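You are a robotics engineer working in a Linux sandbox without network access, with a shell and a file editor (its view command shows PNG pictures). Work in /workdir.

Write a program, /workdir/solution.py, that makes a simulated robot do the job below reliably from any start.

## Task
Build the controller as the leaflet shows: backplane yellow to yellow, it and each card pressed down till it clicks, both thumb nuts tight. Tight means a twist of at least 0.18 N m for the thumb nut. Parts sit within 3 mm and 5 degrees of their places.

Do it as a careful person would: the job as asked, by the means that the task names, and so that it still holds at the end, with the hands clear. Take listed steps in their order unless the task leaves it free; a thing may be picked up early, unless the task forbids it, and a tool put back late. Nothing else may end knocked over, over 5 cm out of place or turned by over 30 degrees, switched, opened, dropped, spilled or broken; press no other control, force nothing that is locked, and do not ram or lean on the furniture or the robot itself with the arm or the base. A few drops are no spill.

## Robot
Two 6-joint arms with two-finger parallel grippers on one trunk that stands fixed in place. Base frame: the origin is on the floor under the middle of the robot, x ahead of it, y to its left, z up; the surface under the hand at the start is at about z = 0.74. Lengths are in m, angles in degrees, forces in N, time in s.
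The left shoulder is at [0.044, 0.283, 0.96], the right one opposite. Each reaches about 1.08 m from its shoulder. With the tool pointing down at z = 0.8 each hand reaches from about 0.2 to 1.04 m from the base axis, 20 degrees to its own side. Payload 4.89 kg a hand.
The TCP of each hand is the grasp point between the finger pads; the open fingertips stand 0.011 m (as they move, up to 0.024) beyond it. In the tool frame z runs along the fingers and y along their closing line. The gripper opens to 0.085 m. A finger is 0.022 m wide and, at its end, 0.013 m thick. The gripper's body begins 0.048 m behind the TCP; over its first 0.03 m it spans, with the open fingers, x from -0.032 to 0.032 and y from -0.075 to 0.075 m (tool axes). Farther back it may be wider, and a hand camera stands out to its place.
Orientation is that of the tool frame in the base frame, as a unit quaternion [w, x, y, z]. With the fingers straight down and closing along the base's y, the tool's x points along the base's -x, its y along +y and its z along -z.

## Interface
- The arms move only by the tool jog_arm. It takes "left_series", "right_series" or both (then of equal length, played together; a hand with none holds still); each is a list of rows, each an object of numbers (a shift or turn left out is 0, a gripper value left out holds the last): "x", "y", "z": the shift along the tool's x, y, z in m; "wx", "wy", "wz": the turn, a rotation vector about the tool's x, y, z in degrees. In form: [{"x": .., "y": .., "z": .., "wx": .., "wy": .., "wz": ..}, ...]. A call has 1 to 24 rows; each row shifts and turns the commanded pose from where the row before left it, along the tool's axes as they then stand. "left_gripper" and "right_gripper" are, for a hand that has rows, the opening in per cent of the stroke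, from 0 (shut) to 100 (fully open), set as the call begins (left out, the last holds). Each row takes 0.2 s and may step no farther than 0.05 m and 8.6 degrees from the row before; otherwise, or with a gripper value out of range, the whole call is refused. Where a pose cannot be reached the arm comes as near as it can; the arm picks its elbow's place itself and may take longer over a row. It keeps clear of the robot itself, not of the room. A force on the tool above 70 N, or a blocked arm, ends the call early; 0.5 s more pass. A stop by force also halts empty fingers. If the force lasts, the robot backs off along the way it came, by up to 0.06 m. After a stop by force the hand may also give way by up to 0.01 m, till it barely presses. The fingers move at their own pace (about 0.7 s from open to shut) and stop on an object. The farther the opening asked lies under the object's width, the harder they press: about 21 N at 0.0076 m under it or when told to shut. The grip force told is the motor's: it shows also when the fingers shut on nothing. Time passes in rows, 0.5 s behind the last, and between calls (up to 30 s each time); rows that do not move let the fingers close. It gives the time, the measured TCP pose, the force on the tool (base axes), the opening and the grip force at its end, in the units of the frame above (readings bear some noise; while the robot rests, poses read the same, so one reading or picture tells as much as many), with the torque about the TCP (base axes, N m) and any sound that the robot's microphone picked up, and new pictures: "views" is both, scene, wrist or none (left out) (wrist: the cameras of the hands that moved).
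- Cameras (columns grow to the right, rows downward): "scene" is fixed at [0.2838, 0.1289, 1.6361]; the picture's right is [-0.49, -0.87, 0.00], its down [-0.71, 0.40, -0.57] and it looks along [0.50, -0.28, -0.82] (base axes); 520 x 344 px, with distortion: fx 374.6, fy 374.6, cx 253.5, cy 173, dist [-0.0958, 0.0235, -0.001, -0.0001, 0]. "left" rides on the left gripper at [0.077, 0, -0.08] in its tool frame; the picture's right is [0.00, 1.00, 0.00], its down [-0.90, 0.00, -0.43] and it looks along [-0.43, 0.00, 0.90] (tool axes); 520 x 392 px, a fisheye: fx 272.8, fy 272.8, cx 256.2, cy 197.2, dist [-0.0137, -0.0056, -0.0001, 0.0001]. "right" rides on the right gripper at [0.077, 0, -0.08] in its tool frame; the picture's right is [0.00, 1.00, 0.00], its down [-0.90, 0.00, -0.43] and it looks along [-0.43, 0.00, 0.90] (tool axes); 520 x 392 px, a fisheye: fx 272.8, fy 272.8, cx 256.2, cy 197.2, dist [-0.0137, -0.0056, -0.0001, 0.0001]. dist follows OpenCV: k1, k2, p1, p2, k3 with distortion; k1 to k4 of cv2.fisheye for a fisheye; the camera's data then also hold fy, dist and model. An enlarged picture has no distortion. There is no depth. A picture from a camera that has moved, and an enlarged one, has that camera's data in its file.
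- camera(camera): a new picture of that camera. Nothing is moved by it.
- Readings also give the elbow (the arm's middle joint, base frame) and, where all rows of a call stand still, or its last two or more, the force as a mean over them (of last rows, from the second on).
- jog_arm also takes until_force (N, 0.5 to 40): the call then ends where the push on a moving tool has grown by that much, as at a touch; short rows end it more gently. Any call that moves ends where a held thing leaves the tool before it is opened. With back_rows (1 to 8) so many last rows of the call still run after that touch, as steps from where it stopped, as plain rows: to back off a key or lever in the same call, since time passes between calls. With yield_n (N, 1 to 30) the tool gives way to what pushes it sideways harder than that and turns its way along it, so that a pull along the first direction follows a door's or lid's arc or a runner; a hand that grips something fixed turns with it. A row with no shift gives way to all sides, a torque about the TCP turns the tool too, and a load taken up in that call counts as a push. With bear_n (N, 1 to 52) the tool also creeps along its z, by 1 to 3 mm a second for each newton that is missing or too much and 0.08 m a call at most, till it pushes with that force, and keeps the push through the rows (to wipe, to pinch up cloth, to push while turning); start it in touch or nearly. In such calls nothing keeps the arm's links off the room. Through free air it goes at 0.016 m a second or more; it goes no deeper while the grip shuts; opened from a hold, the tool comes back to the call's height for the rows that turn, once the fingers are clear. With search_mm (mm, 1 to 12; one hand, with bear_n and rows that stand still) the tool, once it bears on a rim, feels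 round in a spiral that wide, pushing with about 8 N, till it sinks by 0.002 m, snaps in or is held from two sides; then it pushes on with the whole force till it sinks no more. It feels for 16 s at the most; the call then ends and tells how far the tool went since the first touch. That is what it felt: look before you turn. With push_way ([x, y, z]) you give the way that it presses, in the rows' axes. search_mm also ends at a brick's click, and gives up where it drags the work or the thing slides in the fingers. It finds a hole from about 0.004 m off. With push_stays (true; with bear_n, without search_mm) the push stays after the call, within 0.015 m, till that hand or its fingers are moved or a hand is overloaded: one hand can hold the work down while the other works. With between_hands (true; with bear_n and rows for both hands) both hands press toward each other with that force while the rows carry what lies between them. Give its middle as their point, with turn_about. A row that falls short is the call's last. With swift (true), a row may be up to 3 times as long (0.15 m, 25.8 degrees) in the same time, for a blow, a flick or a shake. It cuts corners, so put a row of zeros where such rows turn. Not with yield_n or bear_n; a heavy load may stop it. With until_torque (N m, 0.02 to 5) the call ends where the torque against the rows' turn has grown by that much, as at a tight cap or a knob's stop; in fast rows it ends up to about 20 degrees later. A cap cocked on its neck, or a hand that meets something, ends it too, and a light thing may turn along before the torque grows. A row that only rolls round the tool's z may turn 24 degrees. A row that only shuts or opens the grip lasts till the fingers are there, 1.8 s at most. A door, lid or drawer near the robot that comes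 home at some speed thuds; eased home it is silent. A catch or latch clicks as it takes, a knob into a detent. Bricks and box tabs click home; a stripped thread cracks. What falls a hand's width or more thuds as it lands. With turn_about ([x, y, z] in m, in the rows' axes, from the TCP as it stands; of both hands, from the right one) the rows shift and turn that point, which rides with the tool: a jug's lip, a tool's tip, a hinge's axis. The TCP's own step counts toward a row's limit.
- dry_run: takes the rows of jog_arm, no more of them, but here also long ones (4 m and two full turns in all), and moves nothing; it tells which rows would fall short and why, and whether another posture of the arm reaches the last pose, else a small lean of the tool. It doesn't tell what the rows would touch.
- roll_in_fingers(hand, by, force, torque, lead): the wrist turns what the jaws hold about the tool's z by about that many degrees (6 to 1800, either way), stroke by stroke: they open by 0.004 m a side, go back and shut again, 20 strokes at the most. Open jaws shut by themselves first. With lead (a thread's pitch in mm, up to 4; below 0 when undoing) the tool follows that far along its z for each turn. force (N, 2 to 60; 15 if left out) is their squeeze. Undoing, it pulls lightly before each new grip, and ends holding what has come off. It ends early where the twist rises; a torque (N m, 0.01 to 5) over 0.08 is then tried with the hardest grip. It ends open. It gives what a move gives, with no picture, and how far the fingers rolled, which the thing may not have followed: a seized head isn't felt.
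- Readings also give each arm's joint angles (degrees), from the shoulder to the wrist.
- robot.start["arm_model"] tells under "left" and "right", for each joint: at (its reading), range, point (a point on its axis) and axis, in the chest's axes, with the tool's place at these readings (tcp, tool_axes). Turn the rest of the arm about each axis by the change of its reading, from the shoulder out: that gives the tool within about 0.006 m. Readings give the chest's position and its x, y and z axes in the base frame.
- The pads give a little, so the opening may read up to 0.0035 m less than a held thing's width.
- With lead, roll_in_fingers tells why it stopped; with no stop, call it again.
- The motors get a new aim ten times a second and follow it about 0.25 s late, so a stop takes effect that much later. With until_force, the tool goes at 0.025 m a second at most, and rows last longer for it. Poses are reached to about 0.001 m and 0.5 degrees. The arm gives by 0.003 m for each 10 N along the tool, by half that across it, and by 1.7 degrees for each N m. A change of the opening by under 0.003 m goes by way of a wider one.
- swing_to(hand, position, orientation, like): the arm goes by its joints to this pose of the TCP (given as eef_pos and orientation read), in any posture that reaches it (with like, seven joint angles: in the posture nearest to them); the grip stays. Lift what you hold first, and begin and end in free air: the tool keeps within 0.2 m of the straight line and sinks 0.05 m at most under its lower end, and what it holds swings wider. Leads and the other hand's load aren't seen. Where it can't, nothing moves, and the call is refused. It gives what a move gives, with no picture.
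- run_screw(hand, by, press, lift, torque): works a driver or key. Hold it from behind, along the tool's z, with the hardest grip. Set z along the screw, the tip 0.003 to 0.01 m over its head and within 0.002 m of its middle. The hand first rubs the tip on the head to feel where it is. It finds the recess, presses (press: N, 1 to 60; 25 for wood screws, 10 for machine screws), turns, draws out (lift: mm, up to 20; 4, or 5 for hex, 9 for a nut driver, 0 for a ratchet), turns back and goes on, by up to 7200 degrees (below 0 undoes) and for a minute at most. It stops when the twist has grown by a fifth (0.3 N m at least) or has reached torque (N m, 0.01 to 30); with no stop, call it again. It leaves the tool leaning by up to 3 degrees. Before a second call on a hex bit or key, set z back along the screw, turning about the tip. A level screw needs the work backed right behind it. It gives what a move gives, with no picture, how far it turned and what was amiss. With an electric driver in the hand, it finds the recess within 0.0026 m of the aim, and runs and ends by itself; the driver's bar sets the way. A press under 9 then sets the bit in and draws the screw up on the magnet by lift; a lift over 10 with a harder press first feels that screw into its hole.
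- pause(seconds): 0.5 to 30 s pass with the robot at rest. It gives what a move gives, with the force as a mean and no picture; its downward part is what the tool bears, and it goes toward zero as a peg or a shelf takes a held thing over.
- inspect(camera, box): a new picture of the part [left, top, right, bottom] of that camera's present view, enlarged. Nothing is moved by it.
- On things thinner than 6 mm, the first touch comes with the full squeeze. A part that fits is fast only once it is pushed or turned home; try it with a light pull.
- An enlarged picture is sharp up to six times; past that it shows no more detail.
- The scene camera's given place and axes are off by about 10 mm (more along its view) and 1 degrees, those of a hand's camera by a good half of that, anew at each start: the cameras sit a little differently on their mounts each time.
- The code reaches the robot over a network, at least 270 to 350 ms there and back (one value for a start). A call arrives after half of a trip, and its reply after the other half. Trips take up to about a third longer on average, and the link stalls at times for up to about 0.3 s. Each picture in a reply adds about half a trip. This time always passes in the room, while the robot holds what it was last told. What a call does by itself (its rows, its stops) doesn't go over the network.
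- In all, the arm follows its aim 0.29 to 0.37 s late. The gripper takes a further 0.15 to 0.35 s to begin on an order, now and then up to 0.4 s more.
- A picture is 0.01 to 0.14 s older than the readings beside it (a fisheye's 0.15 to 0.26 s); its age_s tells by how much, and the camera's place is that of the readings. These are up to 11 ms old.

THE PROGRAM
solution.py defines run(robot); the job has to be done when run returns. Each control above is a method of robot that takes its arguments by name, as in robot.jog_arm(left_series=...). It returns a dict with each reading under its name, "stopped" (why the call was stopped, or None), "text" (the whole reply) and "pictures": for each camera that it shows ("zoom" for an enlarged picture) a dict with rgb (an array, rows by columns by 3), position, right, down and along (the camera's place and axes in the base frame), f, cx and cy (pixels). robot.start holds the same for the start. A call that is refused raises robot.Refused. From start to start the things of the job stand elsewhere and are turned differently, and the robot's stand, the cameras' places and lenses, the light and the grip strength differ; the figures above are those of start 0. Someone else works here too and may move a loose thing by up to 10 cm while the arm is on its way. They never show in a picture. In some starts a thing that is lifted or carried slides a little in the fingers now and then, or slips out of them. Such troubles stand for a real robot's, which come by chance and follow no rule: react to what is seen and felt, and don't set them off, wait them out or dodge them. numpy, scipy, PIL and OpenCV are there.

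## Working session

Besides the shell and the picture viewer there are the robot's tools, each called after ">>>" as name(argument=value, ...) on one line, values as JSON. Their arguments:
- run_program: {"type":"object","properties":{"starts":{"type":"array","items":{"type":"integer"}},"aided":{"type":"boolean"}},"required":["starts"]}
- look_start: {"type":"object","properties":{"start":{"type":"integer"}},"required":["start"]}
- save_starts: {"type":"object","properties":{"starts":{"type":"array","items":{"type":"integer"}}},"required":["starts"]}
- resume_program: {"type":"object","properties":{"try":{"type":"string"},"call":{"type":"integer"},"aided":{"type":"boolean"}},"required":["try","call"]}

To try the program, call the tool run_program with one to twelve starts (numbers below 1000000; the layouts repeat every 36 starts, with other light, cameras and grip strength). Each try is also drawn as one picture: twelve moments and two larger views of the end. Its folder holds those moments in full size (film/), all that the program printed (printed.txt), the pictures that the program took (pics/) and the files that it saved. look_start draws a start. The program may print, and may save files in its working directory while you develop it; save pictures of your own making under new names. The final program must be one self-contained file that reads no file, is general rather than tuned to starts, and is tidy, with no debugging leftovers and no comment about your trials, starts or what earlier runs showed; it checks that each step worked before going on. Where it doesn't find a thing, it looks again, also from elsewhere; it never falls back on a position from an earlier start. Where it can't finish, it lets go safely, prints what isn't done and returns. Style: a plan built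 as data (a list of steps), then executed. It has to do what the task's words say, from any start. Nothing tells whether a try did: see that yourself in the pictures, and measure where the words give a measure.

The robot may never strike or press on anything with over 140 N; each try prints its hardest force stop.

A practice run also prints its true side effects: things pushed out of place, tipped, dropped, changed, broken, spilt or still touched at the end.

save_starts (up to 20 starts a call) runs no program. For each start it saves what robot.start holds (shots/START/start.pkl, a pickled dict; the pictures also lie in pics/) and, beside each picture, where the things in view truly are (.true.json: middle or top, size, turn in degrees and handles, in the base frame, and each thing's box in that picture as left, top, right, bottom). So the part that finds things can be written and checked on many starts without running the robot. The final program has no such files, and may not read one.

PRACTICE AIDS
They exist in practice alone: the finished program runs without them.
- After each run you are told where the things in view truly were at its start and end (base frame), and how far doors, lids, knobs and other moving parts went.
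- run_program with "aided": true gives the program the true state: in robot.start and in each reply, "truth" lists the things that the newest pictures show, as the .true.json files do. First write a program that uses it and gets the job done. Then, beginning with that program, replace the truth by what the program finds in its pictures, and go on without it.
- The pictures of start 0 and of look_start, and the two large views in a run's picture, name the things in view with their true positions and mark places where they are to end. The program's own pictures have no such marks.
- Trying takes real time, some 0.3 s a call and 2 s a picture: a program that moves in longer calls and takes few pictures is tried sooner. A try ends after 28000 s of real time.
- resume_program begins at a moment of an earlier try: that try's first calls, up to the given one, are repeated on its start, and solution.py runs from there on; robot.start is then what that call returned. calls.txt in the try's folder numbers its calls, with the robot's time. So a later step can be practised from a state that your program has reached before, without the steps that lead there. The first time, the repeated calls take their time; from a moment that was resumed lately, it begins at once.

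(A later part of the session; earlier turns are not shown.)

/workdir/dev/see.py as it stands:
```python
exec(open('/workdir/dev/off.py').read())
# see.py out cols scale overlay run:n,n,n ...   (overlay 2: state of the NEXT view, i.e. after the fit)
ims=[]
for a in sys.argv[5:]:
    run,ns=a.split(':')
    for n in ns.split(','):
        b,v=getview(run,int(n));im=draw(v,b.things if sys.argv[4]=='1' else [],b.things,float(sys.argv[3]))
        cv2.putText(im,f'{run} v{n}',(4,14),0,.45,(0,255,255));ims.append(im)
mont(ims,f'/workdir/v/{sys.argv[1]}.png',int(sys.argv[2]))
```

>>> run_program(starts=[206,207,208,209,210,211,212,213,214,215,216,217], aided=true)

```text
start 206: the program ran to its end; ended at 1350 s after 484 calls; force stops 0; side effects: none; picture: runs/034_start206/film.png
truly, at the start (base frame, m): card cage middle [0.809, -0.283, 0.799], turned -108.0 degrees; fan cassette middle [0.91, -0.555, 0.792], turned -90.0 degrees; air filter middle [0.91, -0.505, 0.792], turned -90.0 degrees; retaining bar middle [0.95, -0.226, 0.745], turned -84.0 degrees; backplane middle [0.764, -0.538, 0.746], turned 83.0 degrees; red plug-in card middle [0.79, -0.021, 0.788], turned -90.0 degrees; blue plug-in card middle [0.79, 0.084, 0.788], turned -90.0 degrees; white plug-in card middle [0.79, -0.086, 0.788], turned -90.0 degrees; green plug-in card middle [0.79, 0.05, 0.788], turned -90.0 degrees; green plug-in card middle [0.79, -0.052, 0.788], turned -90.0 degrees; yellow plug-in card middle [0.79, 0.014, 0.788], turned -90.0 degrees; thumb nut middle [0.986, 0.016, 0.747], turned 170.0 degrees; thumb nut middle [0.946, 0.106, 0.747], turned 22.0 degrees
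truly, at the end (base frame, m): card cage middle [0.808, -0.282, 0.799], turned -109.0 degrees; fan cassette middle [0.783, -0.356, 0.795], turned -109.0 degrees; air filter middle [0.775, -0.381, 0.795], turned -109.0 degrees; retaining bar middle [0.808, -0.282, 0.847], turned -109.0 degrees; backplane middle [0.817, -0.256, 0.757], turned -109.0 degrees; red plug-in card middle [0.838, -0.192, 0.799], turned -109.0 degrees; blue plug-in card middle [0.83, -0.216, 0.799], turned -109.0 degrees; white plug-in card middle [0.821, -0.242, 0.799], turned -109.0 degrees; green plug-in card middle [0.812, -0.269, 0.799], turned -109.0 degrees; green plug-in card middle [0.803, -0.295, 0.799], turned -109.0 degrees; yellow plug-in card middle [0.794, -0.324, 0.799], turned -109.0 degrees; thumb nut middle [0.768, -0.399, 0.859], turned -41.0 degrees; thumb nut middle [0.848, -0.165, 0.859], turned 139.0 degrees; short blue capsule middle [0.784, 0.7, 0.825], turned 180.0 degrees
Trouble: the part slipped out of the fingers.
Trouble: the thumb nut lay elsewhere.
The controller is built.

start 207: the program ran to its end; ended at 1257 s after 444 calls; force stops 0; side effects: none; picture: runs/034_start207/film.png
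truly, at the start (base frame, m): card cage middle [0.747, -0.255, 0.799], turned -92.0 degrees; fan cassette middle [0.86, -0.505, 0.792], turned -90.0 degrees; air filter middle [0.86, -0.455, 0.792], turned -90.0 degrees; retaining bar middle [0.888, -0.122, 0.745], turned -96.0 degrees; backplane middle [0.704, -0.515, 0.746], turned 88.0 degrees; red plug-in card middle [0.74, 0.029, 0.788], turned -90.0 degrees; blue plug-in card middle [0.74, 0.134, 0.788], turned -90.0 degrees; white plug-in card middle [0.74, -0.036, 0.788], turned -90.0 degrees; green plug-in card middle [0.74, 0.1, 0.788], turned -90.0 degrees; green plug-in card middle [0.74, -0.002, 0.788], turned -90.0 degrees; yellow plug-in card middle [0.74, 0.064, 0.788], turned -90.0 degrees; thumb nut middle [0.643, 0.171, 0.747], turned 91.0 degrees; thumb nut middle [0.888, 0.174, 0.747], turned -33.0 degrees; leaflet middle [1.103, -0.268, 0.873], turned -82.0 degrees
truly, at the end (base frame, m): card cage middle [0.746, -0.255, 0.799], turned -92.0 degrees; fan cassette middle [0.743, -0.332, 0.795], turned -92.0 degrees; air filter middle [0.743, -0.359, 0.795], turned -92.0 degrees; retaining bar middle [0.746, -0.255, 0.847], turned -92.0 degrees; backplane middle [0.747, -0.227, 0.757], turned -92.0 degrees; red plug-in card middle [0.749, -0.159, 0.799], turned -92.0 degrees; blue plug-in card middle [0.749, -0.185, 0.799], turned -92.0 degrees; white plug-in card middle [0.748, -0.213, 0.799], turned -92.0 degrees; green plug-in card middle [0.747, -0.241, 0.799], turned -92.0 degrees; green plug-in card middle [0.746, -0.269, 0.799], turned -92.0 degrees; yellow plug-in card middle [0.745, -0.299, 0.799], turned -92.0 degrees; thumb nut middle [0.75, -0.131, 0.859], turned -129.0 degrees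; thumb nut middle [0.743, -0.378, 0.859], turned 58.0 degrees; short blue capsule middle [0.734, 0.75, 0.825], turned 180.0 degrees
Trouble: the fingers missed the retaining bar.
Trouble: the retaining bar lay elsewhere.
The controller is built.

start 208: the program ran to its end; ended at 1131 s after 387 calls; force stops 0; side effects: none; picture: runs/034_start208/film.png
truly, at the start (base frame, m): card cage middle [0.743, -0.115, 0.799], turned -96.0 degrees; fan cassette middle [0.86, -0.405, 0.792], turned -90.0 degrees; air filter middle [0.86, -0.355, 0.792], turned -90.0 degrees; retaining bar middle [0.655, -0.415, 0.745], turned 83.0 degrees; backplane middle [0.89, -0.529, 0.746], turned -152.0 degrees; red plug-in card middle [0.74, 0.129, 0.788], turned -90.0 degrees; blue plug-in card middle [0.74, 0.234, 0.788], turned -90.0 degrees; white plug-in card middle [0.74, 0.064, 0.788], turned -90.0 degrees; green plug-in card middle [0.74, 0.2, 0.788], turned -90.0 degrees; green plug-in card middle [0.74, 0.098, 0.788], turned -90.0 degrees; yellow plug-in card middle [0.74, 0.164, 0.788], turned -90.0 degrees; thumb nut middle [0.871, -0.26, 0.747], turned -78.0 degrees; thumb nut middle [0.615, -0.02, 0.747], turned 143.0 degrees
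truly, at the end (base frame, m): card cage middle [0.742, -0.114, 0.799], turned -96.0 degrees; fan cassette middle [0.734, -0.192, 0.795], turned -96.0 degrees; air filter middle [0.731, -0.217, 0.795], turned -96.0 degrees; retaining bar middle [0.741, -0.115, 0.847], turned -96.0 degrees; backplane middle [0.745, -0.086, 0.757], turned -96.0 degrees; red plug-in card middle [0.752, -0.02, 0.799], turned -96.0 degrees; blue plug-in card middle [0.75, -0.044, 0.799], turned -96.0 degrees; white plug-in card middle [0.747, -0.072, 0.799], turned -96.0 degrees; green plug-in card middle [0.741, -0.128, 0.799], turned -96.0 degrees; green plug-in card middle [0.744, -0.1, 0.799], turned -96.0 degrees; yellow plug-in card middle [0.738, -0.158, 0.799], turned -96.0 degrees; thumb nut middle [0.729, -0.237, 0.859], turned 80.0 degrees; thumb nut middle [0.755, 0.009, 0.859], turned -59.0 degrees
The controller is built.

start 209: the program ran to its end; ended at 1155 s after 368 calls; force stops 0; side effects: none; picture: runs/034_start209/film.png
truly, at the start (base frame, m): card cage middle [0.727, -0.176, 0.799], turned -80.0 degrees; fan cassette middle [0.86, -0.455, 0.792], turned -90.0 degrees; air filter middle [0.86, -0.405, 0.792], turned -90.0 degrees; retaining bar middle [0.893, -0.22, 0.745], turned -73.0 degrees; backplane middle [0.693, -0.464, 0.746], turned -86.0 degrees; red plug-in card middle [0.74, 0.079, 0.788], turned -90.0 degrees; blue plug-in card middle [0.74, 0.184, 0.788], turned -90.0 degrees; white plug-in card middle [0.74, 0.014, 0.788], turned -90.0 degrees; green plug-in card middle [0.74, 0.15, 0.788], turned -90.0 degrees; green plug-in card middle [0.74, 0.048, 0.788], turned -90.0 degrees; yellow plug-in card middle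 [0.74, 0.114, 0.788], turned -90.0 degrees; thumb nut middle [0.869, 0.118, 0.747], turned 147.0 degrees; thumb nut middle [0.758, 0.306, 0.747], turned -89.0 degrees
truly, at the end (base frame, m): card cage middle [0.728, -0.178, 0.799], turned -79.0 degrees; fan cassette middle [0.743, -0.254, 0.795], turned -79.0 degrees; air filter middle [0.748, -0.28, 0.795], turned -79.0 degrees; retaining bar middle [0.728, -0.178, 0.847], turned -79.0 degrees; backplane middle [0.723, -0.15, 0.757], turned -79.0 degrees; red plug-in card middle [0.711, -0.084, 0.799], turned -79.0 degrees; blue plug-in card middle [0.715, -0.109, 0.799], turned -79.0 degrees; white plug-in card middle [0.721, -0.136, 0.799], turned -79.0 degrees; green plug-in card middle [0.726, -0.164, 0.799], turned -79.0 degrees; green plug-in card middle [0.731, -0.191, 0.799], turned -79.0 degrees; yellow plug-in card middle [0.737, -0.221, 0.799], turned -79.0 degrees; thumb nut middle [0.752, -0.299, 0.859], turned -102.0 degrees; thumb nut middle [0.705, -0.056, 0.859], turned 47.0 degrees; short blue capsule middle [0.734, 0.8, 0.825], turned 180.0 degrees
The controller is built.

start 210: the program ran to its end; ended at 1277 s after 428 calls; force stops 0; side effects: none; picture: runs/034_start210/film.png
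truly, at the start (base frame, m): card cage middle [0.888, -0.207, 0.799], turned -99.0 degrees; fan cassette middle [0.96, -0.505, 0.792], turned -90.0 degrees; air filter middle [0.96, -0.455, 0.792], turned -90.0 degrees; retaining bar middle [1.051, -0.219, 0.745], turned 97.0 degrees; backplane middle [0.804, -0.495, 0.746], turned -89.0 degrees; red plug-in card middle [0.84, 0.029, 0.788], turned -90.0 degrees; blue plug-in card middle [0.84, 0.134, 0.788], turned -90.0 degrees; white plug-in card middle [0.84, -0.036, 0.788], turned -90.0 degrees; green plug-in card middle [0.84, 0.1, 0.788], turned -90.0 degrees; green plug-in card middle [0.84, -0.002, 0.788], turned -90.0 degrees; yellow plug-in card middle [0.84, 0.064, 0.788], turned -90.0 degrees; thumb nut middle [1.053, 0.053, 0.747], turned 26.0 degrees; thumb nut middle [0.759, -0.171, 0.747], turned 112.0 degrees
truly, at the end (base frame, m): card cage middle [0.809, -0.207, 0.799], turned -99.0 degrees; fan cassette middle [0.797, -0.284, 0.795], turned -99.0 degrees; air filter middle [0.793, -0.31, 0.795], turned -98.0 degrees; retaining bar middle [0.808, -0.207, 0.847], turned 81.0 degrees; backplane middle [0.813, -0.179, 0.757], turned -98.0 degrees; red plug-in card middle [0.823, -0.113, 0.799], turned -98.0 degrees; blue plug-in card middle [0.819, -0.138, 0.799], turned -99.0 degrees; white plug-in card middle [0.815, -0.166, 0.799], turned -99.0 degrees; green plug-in card middle [0.811, -0.193, 0.799], turned -99.0 degrees; green plug-in card middle [0.807, -0.221, 0.799], turned -99.0 degrees; yellow plug-in card middle [0.802, -0.251, 0.799], turned -99.0 degrees; thumb nut middle [0.79, -0.33, 0.859], turned 163.0 degrees; thumb nut middle [0.827, -0.085, 0.859], turned -58.0 degrees
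The controller is built.

start 211: the program ran to its end; ended at 1843 s after 682 calls; force stops 0; side effects: none; picture: runs/034_start211/film.png
truly, at the start (base frame, m): card cage middle [0.788, -0.278, 0.799], turned 88.0 degrees; fan cassette middle [0.91, -0.505, 0.792], turned -90.0 degrees; air filter middle [0.91, -0.455, 0.792], turned -90.0 degrees; retaining bar middle [0.964, -0.21, 0.745], turned 98.0 degrees; backplane middle [0.748, -0.606, 0.746], turned -109.0 degrees; red plug-in card middle [0.79, 0.029, 0.788], turned -90.0 degrees; blue plug-in card middle [0.79, 0.134, 0.788], turned -90.0 degrees; white plug-in card middle [0.79, -0.036, 0.788], turned -90.0 degrees; green plug-in card middle [0.79, 0.1, 0.788], turned -90.0 degrees; green plug-in card middle [0.79, -0.002, 0.788], turned -90.0 degrees; yellow plug-in card middle [0.79, 0.064, 0.788], turned -90.0 degrees; thumb nut middle [0.898, -0.189, 0.747], turned 155.0 degrees; thumb nut middle [0.69, 0.04, 0.747], turned -115.0 degrees
truly, at the end (base frame, m): card cage middle [0.789, -0.282, 0.799], turned 88.0 degrees; fan cassette middle [0.791, -0.204, 0.795], turned 88.0 degrees; air filter middle [0.792, -0.178, 0.795], turned 88.0 degrees; retaining bar middle [0.789, -0.282, 0.847], turned 88.0 degrees; backplane middle [0.788, -0.31, 0.757], turned 88.0 degrees; red plug-in card middle [0.785, -0.377, 0.799], turned 88.0 degrees; blue plug-in card middle [0.786, -0.352, 0.799], turned 88.0 degrees; white plug-in card middle [0.787, -0.324, 0.799], turned 88.0 degrees; green plug-in card middle [0.788, -0.296, 0.799], turned 88.0 degrees; green plug-in card middle [0.789, -0.268, 0.799], turned 88.0 degrees; yellow plug-in card middle [0.79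, -0.238, 0.799], turned 88.0 degrees; thumb nut middle [0.793, -0.158, 0.859], turned -5.0 degrees; thumb nut middle [0.784, -0.406, 0.859], turned 2.0 degrees; short blue capsule middle [0.784, 0.75, 0.825], turned 180.0 degrees
Trouble: the part slipped out of the fingers.
Trouble: the part slipped out of the fingers.
The controller is built.

start 212: the program ran to its end; ended at 1334 s after 446 calls; force stops 0; side effects: none; picture: runs/034_start212/film.png
truly, at the start (base frame, m): card cage middle [0.815, -0.285, 0.799], turned 84.0 degrees; fan cassette middle [0.91, -0.555, 0.792], turned -90.0 degrees; air filter middle [0.91, -0.505, 0.792], turned -90.0 degrees; retaining bar middle [0.963, -0.18, 0.745], turned 97.0 degrees; backplane middle [0.742, -0.584, 0.746], turned -115.0 degrees; red plug-in card middle [0.79, -0.021, 0.788], turned -90.0 degrees; blue plug-in card middle [0.79, 0.084, 0.788], turned -90.0 degrees; white plug-in card middle [0.79, -0.086, 0.788], turned -90.0 degrees; green plug-in card middle [0.79, 0.05, 0.788], turned -90.0 degrees; green plug-in card middle [0.79, -0.052, 0.788], turned -90.0 degrees; yellow plug-in card middle [0.79, 0.014, 0.788], turned -90.0 degrees; thumb nut middle [0.897, 0.083, 0.747], turned 35.0 degrees; thumb nut middle [0.889, -0.097, 0.747], turned 46.0 degrees
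truly, at the end (base frame, m): card cage middle [0.815, -0.285, 0.799], turned 83.0 degrees; fan cassette middle [0.824, -0.208, 0.795], turned 84.0 degrees; air filter middle [0.827, -0.182, 0.795], turned 84.0 degrees; retaining bar middle [0.816, -0.285, 0.847], turned 83.0 degrees; backplane middle [0.812, -0.313, 0.757], turned 83.0 degrees; red plug-in card middle [0.804, -0.38, 0.799], turned 84.0 degrees; blue plug-in card middle [0.807, -0.355, 0.799], turned 83.0 degrees; white plug-in card middle [0.81, -0.327, 0.799], turned 83.0 degrees; green plug-in card middle [0.817, -0.272, 0.799], turned 83.0 degrees; green plug-in card middle [0.813, -0.299, 0.799], turned 83.0 degrees; yellow plug-in card middle [0.82, -0.241, 0.799], turned 84.0 degrees; thumb nut middle [0.801, -0.409, 0.859], turned -108.0 degrees; thumb nut middle [0.829, -0.162, 0.859], turned -21.0 degrees; short blue capsule middle [0.784, 0.7, 0.825], turned -180.0 degrees
The controller is built.

start 213: the program ran to its end; ended at 1312 s after 458 calls; force stops 0; side effects: none; picture: runs/034_start213/film.png
truly, at the start (base frame, m): card cage middle [0.804, -0.167, 0.799], turned -85.0 degrees; fan cassette middle [0.91, -0.405, 0.792], turned -90.0 degrees; air filter middle [0.91, -0.355, 0.792], turned -90.0 degrees; retaining bar middle [0.936, -0.148, 0.745], turned -97.0 degrees; backplane middle [0.756, -0.479, 0.746], turned -6.0 degrees; red plug-in card middle [0.79, 0.129, 0.788], turned -90.0 degrees; blue plug-in card middle [0.79, 0.234, 0.788], turned -90.0 degrees; white plug-in card middle [0.79, 0.064, 0.788], turned -90.0 degrees; green plug-in card middle [0.79, 0.2, 0.788], turned -90.0 degrees; green plug-in card middle [0.79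, 0.098, 0.788], turned -90.0 degrees; yellow plug-in card middle [0.79, 0.164, 0.788], turned -90.0 degrees; thumb nut middle [0.705, 0.016, 0.747], turned -101.0 degrees; thumb nut middle [1.011, -0.003, 0.747], turned 176.0 degrees
truly, at the end (base frame, m): card cage middle [0.804, -0.167, 0.799], turned -85.0 degrees; fan cassette middle [0.81, -0.245, 0.795], turned -85.0 degrees; air filter middle [0.812, -0.271, 0.795], turned -85.0 degrees; retaining bar middle [0.803, -0.166, 0.847], turned -85.0 degrees; backplane middle [0.801, -0.139, 0.757], turned -85.0 degrees; red plug-in card middle [0.795, -0.072, 0.799], turned -85.0 degrees; blue plug-in card middle [0.798, -0.097, 0.799], turned -85.0 degrees; white plug-in card middle [0.8, -0.125, 0.799], turned -85.0 degrees; green plug-in card middle [0.802, -0.153, 0.799], turned -85.0 degrees; green plug-in card middle [0.805, -0.181, 0.799], turned -85.0 degrees; yellow plug-in card middle [0.808, -0.211, 0.799], turned -85.0 degrees; thumb nut middle [0.793, -0.043, 0.859], turned 68.0 degrees; thumb nut middle [0.815, -0.29, 0.859], turned -4.0 degrees
Trouble: the backplane lay elsewhere.
The controller is built.

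start 214: the program ran to its end; ended at 1346 s after 483 calls; force stops 0; side effects: none; picture: runs/034_start214/film.png
truly, at the start (base frame, m): card cage middle [0.868, -0.298, 0.799], turned -96.0 degrees; fan cassette middle [0.96, -0.555, 0.792], turned -90.0 degrees; air filter middle [0.96, -0.505, 0.792], turned -90.0 degrees; retaining bar middle [1.015, -0.224, 0.745], turned -93.0 degrees; backplane middle [0.798, -0.561, 0.746], turned -109.0 degrees; red plug-in card middle [0.84, -0.021, 0.788], turned -90.0 degrees; blue plug-in card middle [0.84, 0.084, 0.788], turned -90.0 degrees; white plug-in card middle [0.84, -0.086, 0.788], turned -90.0 degrees; green plug-in card middle [0.84, 0.05, 0.788], turned -90.0 degrees; green plug-in card middle [0.84, -0.052, 0.788], turned -90.0 degrees; yellow plug-in card middle [0.84, 0.014, 0.788], turned -90.0 degrees; thumb nut middle [0.95, 0.035, 0.747], turned -64.0 degrees; thumb nut middle [0.732, -0.17, 0.747], turned 113.0 degrees
truly, at the end (base frame, m): card cage middle [0.852, -0.299, 0.799], turned -96.0 degrees; fan cassette middle [0.845, -0.376, 0.795], turned -96.0 degrees; air filter middle [0.842, -0.402, 0.795], turned -95.0 degrees; retaining bar middle [0.851, -0.3, 0.847], turned 84.0 degrees; backplane middle [0.855, -0.271, 0.757], turned -96.0 degrees; red plug-in card middle [0.861, -0.204, 0.799], turned -96.0 degrees; blue plug-in card middle [0.859, -0.229, 0.799], turned -95.0 degrees; white plug-in card middle [0.856, -0.257, 0.799], turned -96.0 degrees; green plug-in card middle [0.853, -0.285, 0.799], turned -96.0 degrees; green plug-in card middle [0.85, -0.313, 0.799], turned -95.0 degrees; yellow plug-in card middle [0.848, -0.343, 0.799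], turned -96.0 degrees; thumb nut middle [0.84, -0.422, 0.859], turned 55.0 degrees; thumb nut middle [0.864, -0.176, 0.859], turned -87.0 degrees; short blue capsule middle [0.834, 0.7, 0.825], turned -180.0 degrees
The controller is built.

start 215: the program ran to its end; ended at 1041 s after 428 calls; force stops 0; side effects: none; picture: runs/034_start215/film.png
truly, at the start (base frame, m): card cage middle [0.799, -0.206, 0.799], turned -173.0 degrees; fan cassette middle [0.91, -0.455, 0.792], turned -90.0 degrees; air filter middle [0.91, -0.405, 0.792], turned -90.0 degrees; retaining bar middle [0.996, -0.199, 0.745], turned 93.0 degrees; backplane middle [0.739, -0.465, 0.746], turned 153.0 degrees; red plug-in card middle [0.79, 0.079, 0.788], turned -90.0 degrees; blue plug-in card middle [0.79, 0.184, 0.788], turned -90.0 degrees; white plug-in card middle [0.79, 0.014, 0.788], turned -90.0 degrees; green plug-in card middle [0.79, 0.15, 0.788], turned -90.0 degrees; green plug-in card middle [0.79, 0.048, 0.788], turned -90.0 degrees; yellow plug-in card middle [0.79, 0.114, 0.788], turned -90.0 degrees; thumb nut middle [0.731, -0.093, 0.747], turned -72.0 degrees; thumb nut middle [0.907, 0.253, 0.747], turned -16.0 degrees
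truly, at the end (base frame, m): card cage middle [0.799, -0.206, 0.799], turned -173.0 degrees; fan cassette middle [0.722, -0.215, 0.795], turned -173.0 degrees; air filter middle [0.696, -0.218, 0.795], turned -173.0 degrees; retaining bar middle [0.996, -0.199, 0.745], turned 93.0 degrees; backplane middle [0.827, -0.203, 0.757], turned -174.0 degrees; red plug-in card middle [0.894, -0.195, 0.799], turned -173.0 degrees; blue plug-in card middle [0.869, -0.198, 0.799], turned -173.0 degrees; white plug-in card middle [0.841, -0.201, 0.799], turned -173.0 degrees; green plug-in card middle [0.785, -0.208, 0.799], turned -174.0 degrees; green plug-in card middle [0.813, -0.204, 0.799], turned -174.0 degrees; yellow plug-in card middle [0.755, -0.211, 0.799], turned -174.0 degrees; thumb nut middle [0.731, -0.093, 0.747], turned -72.0 degrees; thumb nut middle [0.907, 0.253, 0.747], turned -16.0 degrees
Trouble: the retaining bar lay elsewhere.
Stopped: the next part is out of reach.
Not done: retaining bar, thumb nut, thumb nut

start 216: the program ran to its end; ended at 1457 s after 487 calls; force stops 0; side effects: none; picture: runs/034_start216/film.png
truly, at the start (base frame, m): card cage middle [0.712, -0.15, 0.799], turned 119.0 degrees; fan cassette middle [0.86, -0.405, 0.792], turned -90.0 degrees; air filter middle [0.86, -0.355, 0.792], turned -90.0 degrees; retaining bar middle [0.884, -0.137, 0.745], turned 103.0 degrees; backplane middle [0.705, -0.486, 0.746], turned -53.0 degrees; red plug-in card middle [0.74, 0.129, 0.788], turned -90.0 degrees; blue plug-in card middle [0.74, 0.234, 0.788], turned -90.0 degrees; white plug-in card middle [0.74, 0.064, 0.788], turned -90.0 degrees; green plug-in card middle [0.74, 0.2, 0.788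], turned -90.0 degrees; green plug-in card middle [0.74, 0.098, 0.788], turned -90.0 degrees; yellow plug-in card middle [0.74, 0.164, 0.788], turned -90.0 degrees; thumb nut middle [0.907, 0.066, 0.747], turned 131.0 degrees; thumb nut middle [0.994, 0.095, 0.747], turned -70.0 degrees
truly, at the end (base frame, m): card cage middle [0.712, -0.149, 0.799], turned 119.0 degrees; fan cassette middle [0.675, -0.081, 0.795], turned 119.0 degrees; air filter middle [0.661, -0.058, 0.795], turned 120.0 degrees; retaining bar middle [0.713, -0.148, 0.847], turned 120.0 degrees; backplane middle [0.726, -0.173, 0.757], turned 119.0 degrees; red plug-in card middle [0.759, -0.232, 0.799], turned 119.0 degrees; blue plug-in card middle [0.747, -0.21, 0.799], turned 119.0 degrees; white plug-in card middle [0.733, -0.185, 0.799], turned 120.0 degrees; green plug-in card middle [0.706, -0.136, 0.799], turned 119.0 degrees; green plug-in card middle [0.719, -0.161, 0.799], turned 119.0 degrees; yellow plug-in card middle [0.691, -0.11, 0.799], turned 119.0 degrees; thumb nut middle [0.773, -0.257, 0.859], turned -156.0 degrees; thumb nut middle [0.652, -0.041, 0.859], turned 61.0 degrees
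Trouble: the part slipped out of the fingers.
The controller is built.

start 217: the program ran to its end; ended at 1016 s after 361 calls; force stops 0; side effects: none; picture: runs/034_start217/film.png
truly, at the start (base frame, m): card cage middle [0.762, -0.164, 0.799], turned -80.0 degrees; fan cassette middle [0.91, -0.405, 0.792], turned -90.0 degrees; air filter middle [0.91, -0.355, 0.792], turned -90.0 degrees; retaining bar middle [0.935, -0.029, 0.745], turned -87.0 degrees; backplane middle [0.797, -0.515, 0.746], turned 153.0 degrees; red plug-in card middle [0.79, 0.129, 0.788], turned -90.0 degrees; blue plug-in card middle [0.79, 0.234, 0.788], turned -90.0 degrees; white plug-in card middle [0.79, 0.064, 0.788], turned -90.0 degrees; green plug-in card middle [0.79, 0.2, 0.788], turned -90.0 degrees; green plug-in card middle [0.79, 0.098, 0.788], turned -90.0 degrees; yellow plug-in card middle [0.79, 0.164, 0.788], turned -90.0 degrees; thumb nut middle [1.009, 0.116, 0.747], turned 30.0 degrees; thumb nut middle [0.947, 0.183, 0.747], turned -48.0 degrees
truly, at the end (base frame, m): card cage middle [0.761, -0.164, 0.799], turned -80.0 degrees; fan cassette middle [0.774, -0.241, 0.795], turned -80.0 degrees; air filter middle [0.779, -0.267, 0.795], turned -80.0 degrees; retaining bar middle [0.76, -0.163, 0.847], turned 100.0 degrees; backplane middle [0.757, -0.137, 0.757], turned -80.0 degrees; red plug-in card middle [0.745, -0.07, 0.799], turned -80.0 degrees; blue plug-in card middle [0.749, -0.095, 0.799], turned -80.0 degrees; white plug-in card middle [0.754, -0.123, 0.799], turned -80.0 degrees; green plug-in card middle [0.759, -0.15, 0.799], turned -80.0 degrees; green plug-in card middle [0.764, -0.178, 0.799],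 turned -80.0 degrees; yellow plug-in card middle [0.769, -0.208, 0.799], turned -80.0 degrees; thumb nut middle [1.105, 0.145, 0.747], turned 21.0 degrees; thumb nut middle [0.74, -0.042, 0.859], turned 88.0 degrees
Trouble: the thumb nut lay elsewhere.
Stopped: the next part is out of reach.
Not done: thumb nut
```

```bash
cd /workdir; python3 dev/sum.py 034; echo; tail -22 runs/034_start215/log.txt | cut -c1-200; grep -E "==|bar" runs/034_start215/log.txt | head -8 | cut -c1-200; echo; grep -E "==|Trouble|find|nut" runs/034_start217/log.txt | cut -c1-200 | head -22
```

```text
034_start206 lay-nut lay-nut bac red blu [slip] <v28 ok e1 t0/1 rack> blu whi gre gre yel fil ^ fan ^ bar nut [nut lay elsewhere] nut nut >> The controller is built. 1350s
034_start207 lay-nut bac red blu whi gre gre yel fil ^ fan ^ bar [fingers missed bar] bar [bar lay elsewhere] bar nut nut >> The controller is built. 1256s
034_start208 bac red blu whi gre gre yel fil ^ ^ fan bar nut nut >> The controller is built. 1131s
034_start209 lay-nut bac red blu whi gre gre yel fil ^ fan bar nut nut >> The controller is built. 1154s
034_start210 lay-nut drag-cage rake-bar bac red blu whi gre gre yel fil ^ fan bar nut lay-nut nut >> The controller is built. 1276s
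034_start211 lay-backplane lay-bar lay-nut bac POP POP red blu whi gre gre [slip] <v40 ok e1 t89/89> lay-green [slip] <v51 ok e1 t89/89> lay-green <v62 ok e1 t89/89> gre* yel fil ^ fan bar nut nut >> The controller is built. 1842s
034_start212 lay-backplane lay-bar lay-nut lay-nut bac red blu whi gre gre yel fil ^ fan bar nut nut >> The controller is built. 1334s
034_start213 lay-bar lay-nut bac [backplane lay elsewhere] bac red blu whi gre gre yel fil ^ fan bar nut nut >> The controller is built. 1312s
034_start214 drag-cage lay-bar bac red blu whi gre gre yel fil ^ fan bar nut lay-nut nut >> The controller is built. 1346s
034_start215 bac red blu whi gre gre yel fil ^ fan bar [bar lay elsewhere] <v52 no e536 t119/0> <v57 no e530 t84/0> <v62 no e566 t96/0> strays <v76 no e567 t83/0> <v81 no e570 t107/0> <v86 no e640 t66/0> strays <v101 no e564 t85/0> <v106 no e566 t95/0> <v116 ok e1 t0/0> NONE >> Stopped: the next part is out of reach. 1030s >> Not done: retaining bar, thumb nut, thumb nut
034_start216 lay-nut lay-nut bac red blu whi gre gre [slip] <v38 ok e1 t0/2 rack> gre ^ yel fil ^ ^ fan bar nut nut >> The controller is built. 1457s
034_start217 lay-nut lay-nut [nut lay elsewhere] bac red blu whi gre gre yel fil ^ fan bar nut NONE >> Stopped: the next part is out of reach. 1009s >> Not done: thumb nut

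[345 811s v76]     ranked [(0.43, 83), (0.43, 83), (0.31, 116), (0.31, 116), (0.31, 116)] 6s
[345 811s v76]   confirm retaining bar False [ 649. -643.  729.] yaw 90 tilt 83 holder None err [-351.7 -443.9  -15.5] yaw -2.9 tilt 0 6s
[355 832s v81]     ranked [(0.7, 107), (0.69, 107), (0.45, 106), (0.44, 73), (0.43, 73)] 5s
[355 832s v81]   confirm retaining bar False [ 646. -644.  755.] yaw -90 tilt 107 holder None err [-354.9 -445.4    8.1] yaw -2.9 tilt 0 5s
[365 852s v86]     ranked [(0.4, 66), (0.39, 64), (0.39, 64), (0.39, 63), (0.39, 65)] 5s
[365 852s v86]   confirm retaining bar False [ 691. -748.  843.] yaw -35 tilt 66 holder None err [-305.1 -553.2  100.1] yaw 52.0 tilt 0 5s
[377 884s v91]   strays [array([ 630. , -637.5,  740. ]), array([1005.,  -99.,  740.])]
[387 899s v96]     ranked [(0.51, 88), (0.46, 69), (0.43, 97), (0.39, 95), (0.37, 112)] 8s
[387 899s v96]     ranked [(0.54, 112), (0.54, 112), (0.54, 99), (0.54, 99), (0.47, 97)] 15s
[387 899s v96]   guesses retaining bar at [ 630.  -637.5  790. ]: ['[ 642. -626.  760.] yaw -92 tilt 112', '[ 631. -636.  749.] yaw 90 tilt 99'] 43s
[397 944s v101]     ranked [(0.51, 85), (0.51, 85), (0.48, 95), (0.48, 95), (0.4, 74)] 4s
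[397 944s v101]   confirm retaining bar False [ 642. -633.  759.] yaw -90 tilt 85 holder None err [-358.8 -434.4   14.4] yaw -3.0 tilt 0 4s
[407 964s v106]     ranked [(0.6, 95), (0.46, 84), (0.46, 84), (0.4, 96), (0.4, 96)] 4s
[407 964s v106]   confirm retaining bar False [ 631. -635.  755.] yaw 90 tilt 95 holder None err [-359.9 -436.5   10. ] yaw -2.9 tilt 0 4s
[417 985s v111]     ranked [(1.15, 1), (1.15, 1), (1.14, 1), (1.14, 179), (1.13, 2)] 7s
[417 985s v111]     ranked [(1.14, 1), (1.14, 1), (1.14, 1), (1.14, 1), (1.14, 1)] 15s
[417 985s v111]   guesses retaining bar at [1005.  -99.  790.]: ['[ 996. -199.  739.] yaw 93 tilt 1', '[1093. -178.  747.] yaw 80 tilt 37', '[1102. -178.  741.] yaw 80 tilt 51'] 40s
[427 1030s v116]     ranked [(1.28, 179), (1.28, 179), (1.28, 179), (1.28, 179), (1.28, 1)] 4s
[427 1030s v116]   confirm retaining bar True [ 996. -198.  740.] yaw 93 tilt 0 holder None err [ 0.3  0.5 -0.1] yaw 0.1 tilt 0 4s
[427 1030s v116] == none (1s)
[427 1030s v116] >> Stopped: the next part is out of reach.
[428 1041s v116] >> Not done: retaining bar, thumb nut, thumb nut
[14 26s v5]   find retaining bar True [ 633. -636.  740.] yaw 90 tilt 0 4s
[14 26s v5] == install backplane right lean 0 w 38 from [ 741. -466.  740.] yaw 153 tilt 0 to [ 828. -203.  751.] yaw -173 tilt 0 (4s)
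[34 106s v9] == install red card right lean 0 w 12 from [790.  82. 745.] yaw -90 tilt 0 to [ 897. -195.  754.] yaw -173 tilt 0 (0s)
[59 160s v12] == install blue card right lean 20 w 12 from [791. 184. 745.] yaw -90 tilt 0 to [ 870. -199.  754.] yaw -173 tilt 0 (0s)
[92 229s v15] == install white card right lean 0 w 12 from [791.  13. 745.] yaw -90 tilt 0 to [ 843. -202.  754.] yaw -173 tilt 0 (0s)
[116 280s v18] == install green card right lean 0 w 12 from [791.  48. 745.] yaw -90 tilt 0 to [ 814. -206.  754.] yaw -173 tilt 0 (0s)
[139 329s v21] == install green card right lean 10 w 12 from [790. 149. 745.] yaw -90 tilt 0 to [ 786. -209.  754.] yaw -173 tilt 0 (0s)
[164 383s v24] == install yellow card right lean 5 w 12 from [790. 116. 745.] yaw -90 tilt 0 to [ 758. -212.  754.] yaw -173 tilt 0 (0s)

[14 27s v5]   find cage True [ 761. -164.  740.] yaw -80 tilt 0 4s
[14 27s v5]   find card rack True [790. 148. 740.] yaw 90 tilt 0 4s
[14 27s v5]   find cassette stand True [ 909. -380.  740.] yaw -90 tilt 0 6s
[14 27s v5]   find backplane True [ 800. -516.  740.] yaw 153 tilt 0 6s
[14 27s v5]   find retaining bar True [933. -29. 740.] yaw -87 tilt 0 6s
[14 27s v5]   find thumb nut True [945. 183. 740.] yaw 0 tilt 0 1s
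[14 27s v5]   find thumb nut True [1007.  116.  740.] yaw 0 tilt 0 1s
[14 27s v5] == lay thumb nut left lean 5 w 27 from [945. 183. 740.] yaw 0 tilt 0 to [876. 312. 740.] yaw 0 tilt 0 (4s)
[16 61s v6]   fit thumb nut  [ 2.9  0.2 -0.   0.   0.  -0. ] sup 0.80 col 0.88 err [ 0.9 -0.1 -0.2] yaw 48.0 tilt 0
[20 71s v7]   fit thumb nut  [-1.8 -0.2 -0.  -0.   0.  -0. ] sup 0.91 col 0.90 err [-0.8 -0.3 -0.2] yaw 48.0 tilt 0
[29 92s v7] == lay thumb nut left lean 20 w 27 from [1007.  116.  740.] yaw 0 tilt 0 to [696. 204. 740.] yaw 0 tilt 0 (2s)
[32 100s v8]   fit thumb nut  [ 3.  -0.2 -0.   0.   0.  -0. ] sup 0.89 col 0.89 err [ 0.8 -0.5 -0.2] yaw -30.0 tilt 0
[36 110s v9]   fit thumb nut  [0. 0. 0. 0. 0. 0.] sup 0.00 col 0.00 err [-95.2 -29.5  -0.2] yaw -21.0 tilt 0
[41 120s v11]   find thumb nut True [1102.  143.  740.] yaw 0 tilt 0 0s
[41 120s v11] >> Trouble: the thumb nut lay elsewhere.
[41 120s v11] == install backplane right lean 0 w 38 from [ 800. -516.  740.] yaw 153 tilt 0 to [ 756. -137.  751.] yaw -80 tilt 0 (6s)
[64 187s v15] == install red card left lean 0 w 12 from [789. 131. 745.] yaw -90 tilt 0 to [746. -68. 754.] yaw -80 tilt 0 (0s)
[90 246s v18] == install blue card left lean 0 w 12 from [789. 233. 745.] yaw -90 tilt 0 to [749. -96. 754.] yaw -80 tilt 0 (0s)
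[115 302s v22] == install white card right lean 5 w 12 from [789.  64. 745.] yaw -90 tilt 0 to [ 754. -123.  754.] yaw -80 tilt 0 (0s)
[146 373s v25] == install green card left lean 10 w 12 from [789. 200. 745.] yaw -90 tilt 0 to [ 760. -151.  754.] yaw -80 tilt 0 (0s)
[178 444s v28] == install green card right lean 5 w 12 from [789.  98. 745.] yaw -90 tilt 0 to [ 763. -178.  754.] yaw -80 tilt 0 (0s)
[209 516s v31] == install yellow card right lean 15 w 12 from [790. 165. 745.] yaw -90 tilt 0 to [ 769. -206.  754.] yaw -80 tilt 0 (0s)
```

```bash
cd /workdir && grep -n -B6 -A14 "missed" runs/034_start207/log.txt | cut -c1-200
```

```text
149-[307 682s v41]   touch 8.6 short F [ 0.2 -1.   1.5]
150-[309 688s v41]   touch 8.7 short F [-1.1 -0.3  2.6]
151-[311 692s v41]   touch 7.8 short F [ 0.  -0.2  0.9]
152-[312 694s v41]   touch 8.6 short F [-0.9  0.1  0.5]
153-[313 695s v41]   touch 8.6 short F [-0.3  1.1  0.9]
154-[314 696s v41]   grip 30 Ft [ 0.4 -0.2  0. ] M [ 1.8 -2.2 -1. ] w 29.8
155:[315 698s v41] >> Trouble: the fingers missed the retaining bar.
156-[315 698s v41] == install retaining bar right lean 0 w 18 from [ 887. -123.  740.] yaw 84 tilt 0 to [ 746. -254.  842.] yaw -92 tilt 0 (0s)
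157-[319 709s v42]   fit retaining bar  [ 0.1 -1.1  0.   0.  -0.  -2. ] sup 0.22 col 0.59 err [-25.5 -51.7  -0.1] yaw 0.0 tilt 0
158-[323 717s v44]   find retaining bar True [908. -71. 740.] yaw 82 tilt 0 3s
159-[323 717s v44] >> Trouble: the retaining bar lay elsewhere.
160-[323 717s v44] == install retaining bar right lean 0 w 18 from [908. -71. 740.] yaw 82 tilt 0 to [ 746. -254.  842.] yaw 88 tilt 0 (0s)
161-[325 725s v45]   fit retaining bar  [-1.6 -4.3 -0.  -0.   0.  -0.2] sup 0.93 col 0.96 err [-1.5 -2.  -0.2] yaw 0.3 tilt 0
162-[329 735s v46]   fit retaining bar  [ 1.5 -0.9 -0.  -0.   0.  -0.2] sup 0.96 col 0.97 err [-0.3 -0.6 -0.2] yaw 0.1 tilt 0
163-[332 742s v46]   grip 0 Ft [-0.2  0.6 -0.1] M [ -4.4 -17.6  -5. ] w 18.1
164-[336 750s v47]   fit cage  [ 1.8  1.4  0.   0.  -0.1  0.1] sup 0.79 col 0.00 err [-0.  -0.9  0.3] yaw 0.2 tilt 0
165-[336 750s v47]   fit retaining bar HELD [-0.7 -0.1  2.5  0.   0.3 -0. ] sup 0.81 col 0.21 err [0.7 0.3 3.4] yaw 0.1 tilt 0
166-[338 757s v47]   touch 7.0 short F [ 0.5  1.7 -0.5]
167-[344 767s v47]   ease True Ft [0.4 0.8 1.7] M [-4.8  5.2  1. ] w 18.1
168-[346 772s v47]   touch 8.5 short F [-1.  -0.1  0.6]
169-[352 782s v47]   ease True Ft [-2.  -0.1 -6.1] M [-5.8  6.2  0. ] w 18.1
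```

```bash
cd /workdir && python3 dev/see.py out 3 1.2 0 034_start215:2,3,4,5 034_start217:10,11; sed -n '/^def search(/,/^def recognised/p;/^def recognised/,/^$/p' src/d_fitting.py; grep -n "^def \|^class " src/d_fitting.py | tr '\n' ' '
```

```text
def recognised(views, thing, things):
    return support(views, thing, things) > 0.5 and colour_match(views, thing, things, 1) > 0.12

def search(views, shape, things, count=4):
    """Likely poses of a shape that stands on the table, the best first."""
    middles, directions = seen_from_above(shape)
    levels = np.round(middles[:, 2] / 5) * 5
    edges = {level: bench_map(views, things, level, edge_feature) for level in set(levels)}
    margin = 50
    edges = {level: [np.pad(cv2.GaussianBlur(part.astype(np.float32), (0, 0), 0.7), margin)
                     for part in (image.real, image.imag)] for level, image in edges.items()}
    layers = []
    for colour, points in shape.colours.items():
        image = bench_map(views, things, points[0, 2], lambda view, pixels: sample(view.likeness(colour), pixels))
        layers.append((np.pad(image.astype(np.float32), margin), points, 0.5 / len(points) / len(shape.colours)))
    rows, columns = BENCH.shape[:2]
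    best, best_yaw = np.zeros((rows, columns), np.float32), np.zeros((rows, columns))
    for yaw in np.arange(0, 360, 360 if shape is NUT else 2.5):
        score = np.zeros((rows, columns), np.float32)

        def add(image, point, weight):
            i, j = np.rint(apply(pose(yaw=yaw), point)[:2] / CELL).astype(int) + margin
            cv2.scaleAdd(image[i:i + rows, j:j + columns], weight, score, score)

        for middle, level, direction in zip(middles, levels, directions * np.exp(2j * np.radians(yaw))):
            add(edges[level][0], middle, direction.real / len(middles))
            add(edges[level][1], middle, direction.imag / len(middles))
        for image, points, weight in layers:
            for point in points:
                add(image, point, weight)
        best_yaw[score > best], best = yaw, np.maximum(best, score)
    poses = []
    for _ in range(count):
        cell = np.unravel_index(best.argmax(), best.shape)
        poses.append((float(best[cell]), pose(*BENCH[cell], TABLE, best_yaw[cell])))
        best[np.linalg.norm(BENCH - BENCH[cell], axis=2) < 25] = 0
    return poses


def table_colour(views):
    """The colour of the table, which fills most of the bench."""
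    points = np.c_[BENCH[70:160:3, ::3].reshape(-1, 2), np.full(BENCH[70:160:3, ::3].size // 2, TABLE)]
    colours = []
    for view in views:
        pixels, seen = view.shows(apply(inv(view.camera), points), [])
        colours.append(sample(view.rgb, pixels[seen][:, None])[:, 0])
    return np.median(np.concatenate(colours), axis=0)
9:class View: 79:def ramp(value, zero, one): 83:def disc(size): 87:def sample(image, pixels): 93:class Trace: 150:def traces_of(views, wanted, things, reach): 155:def sweep(view, thing, things, spans, count=1): 175:def fit(views, wanted, things, reaches=(5, 4, 3, 2, 2), mount_doubt=None): 214:def support(views, thing, things): 221:def best_fit(view, thing, things, rivals, doubt, handicap): 230:def match(view, thing, things, spans, doubt): 235:def match_held(view, part, things): 245:def colour_match(views, thing, things, default=0): 258:def recognised(views, thing, things): 262:def calibrate(view): 282:def bench_map(views, things, height, feature): 295:def edge_feature(view, pixels): 302:def seen_from_above(shape): 311:def search(views, shape, things, count=4): 347:def table_colour(views): 
```

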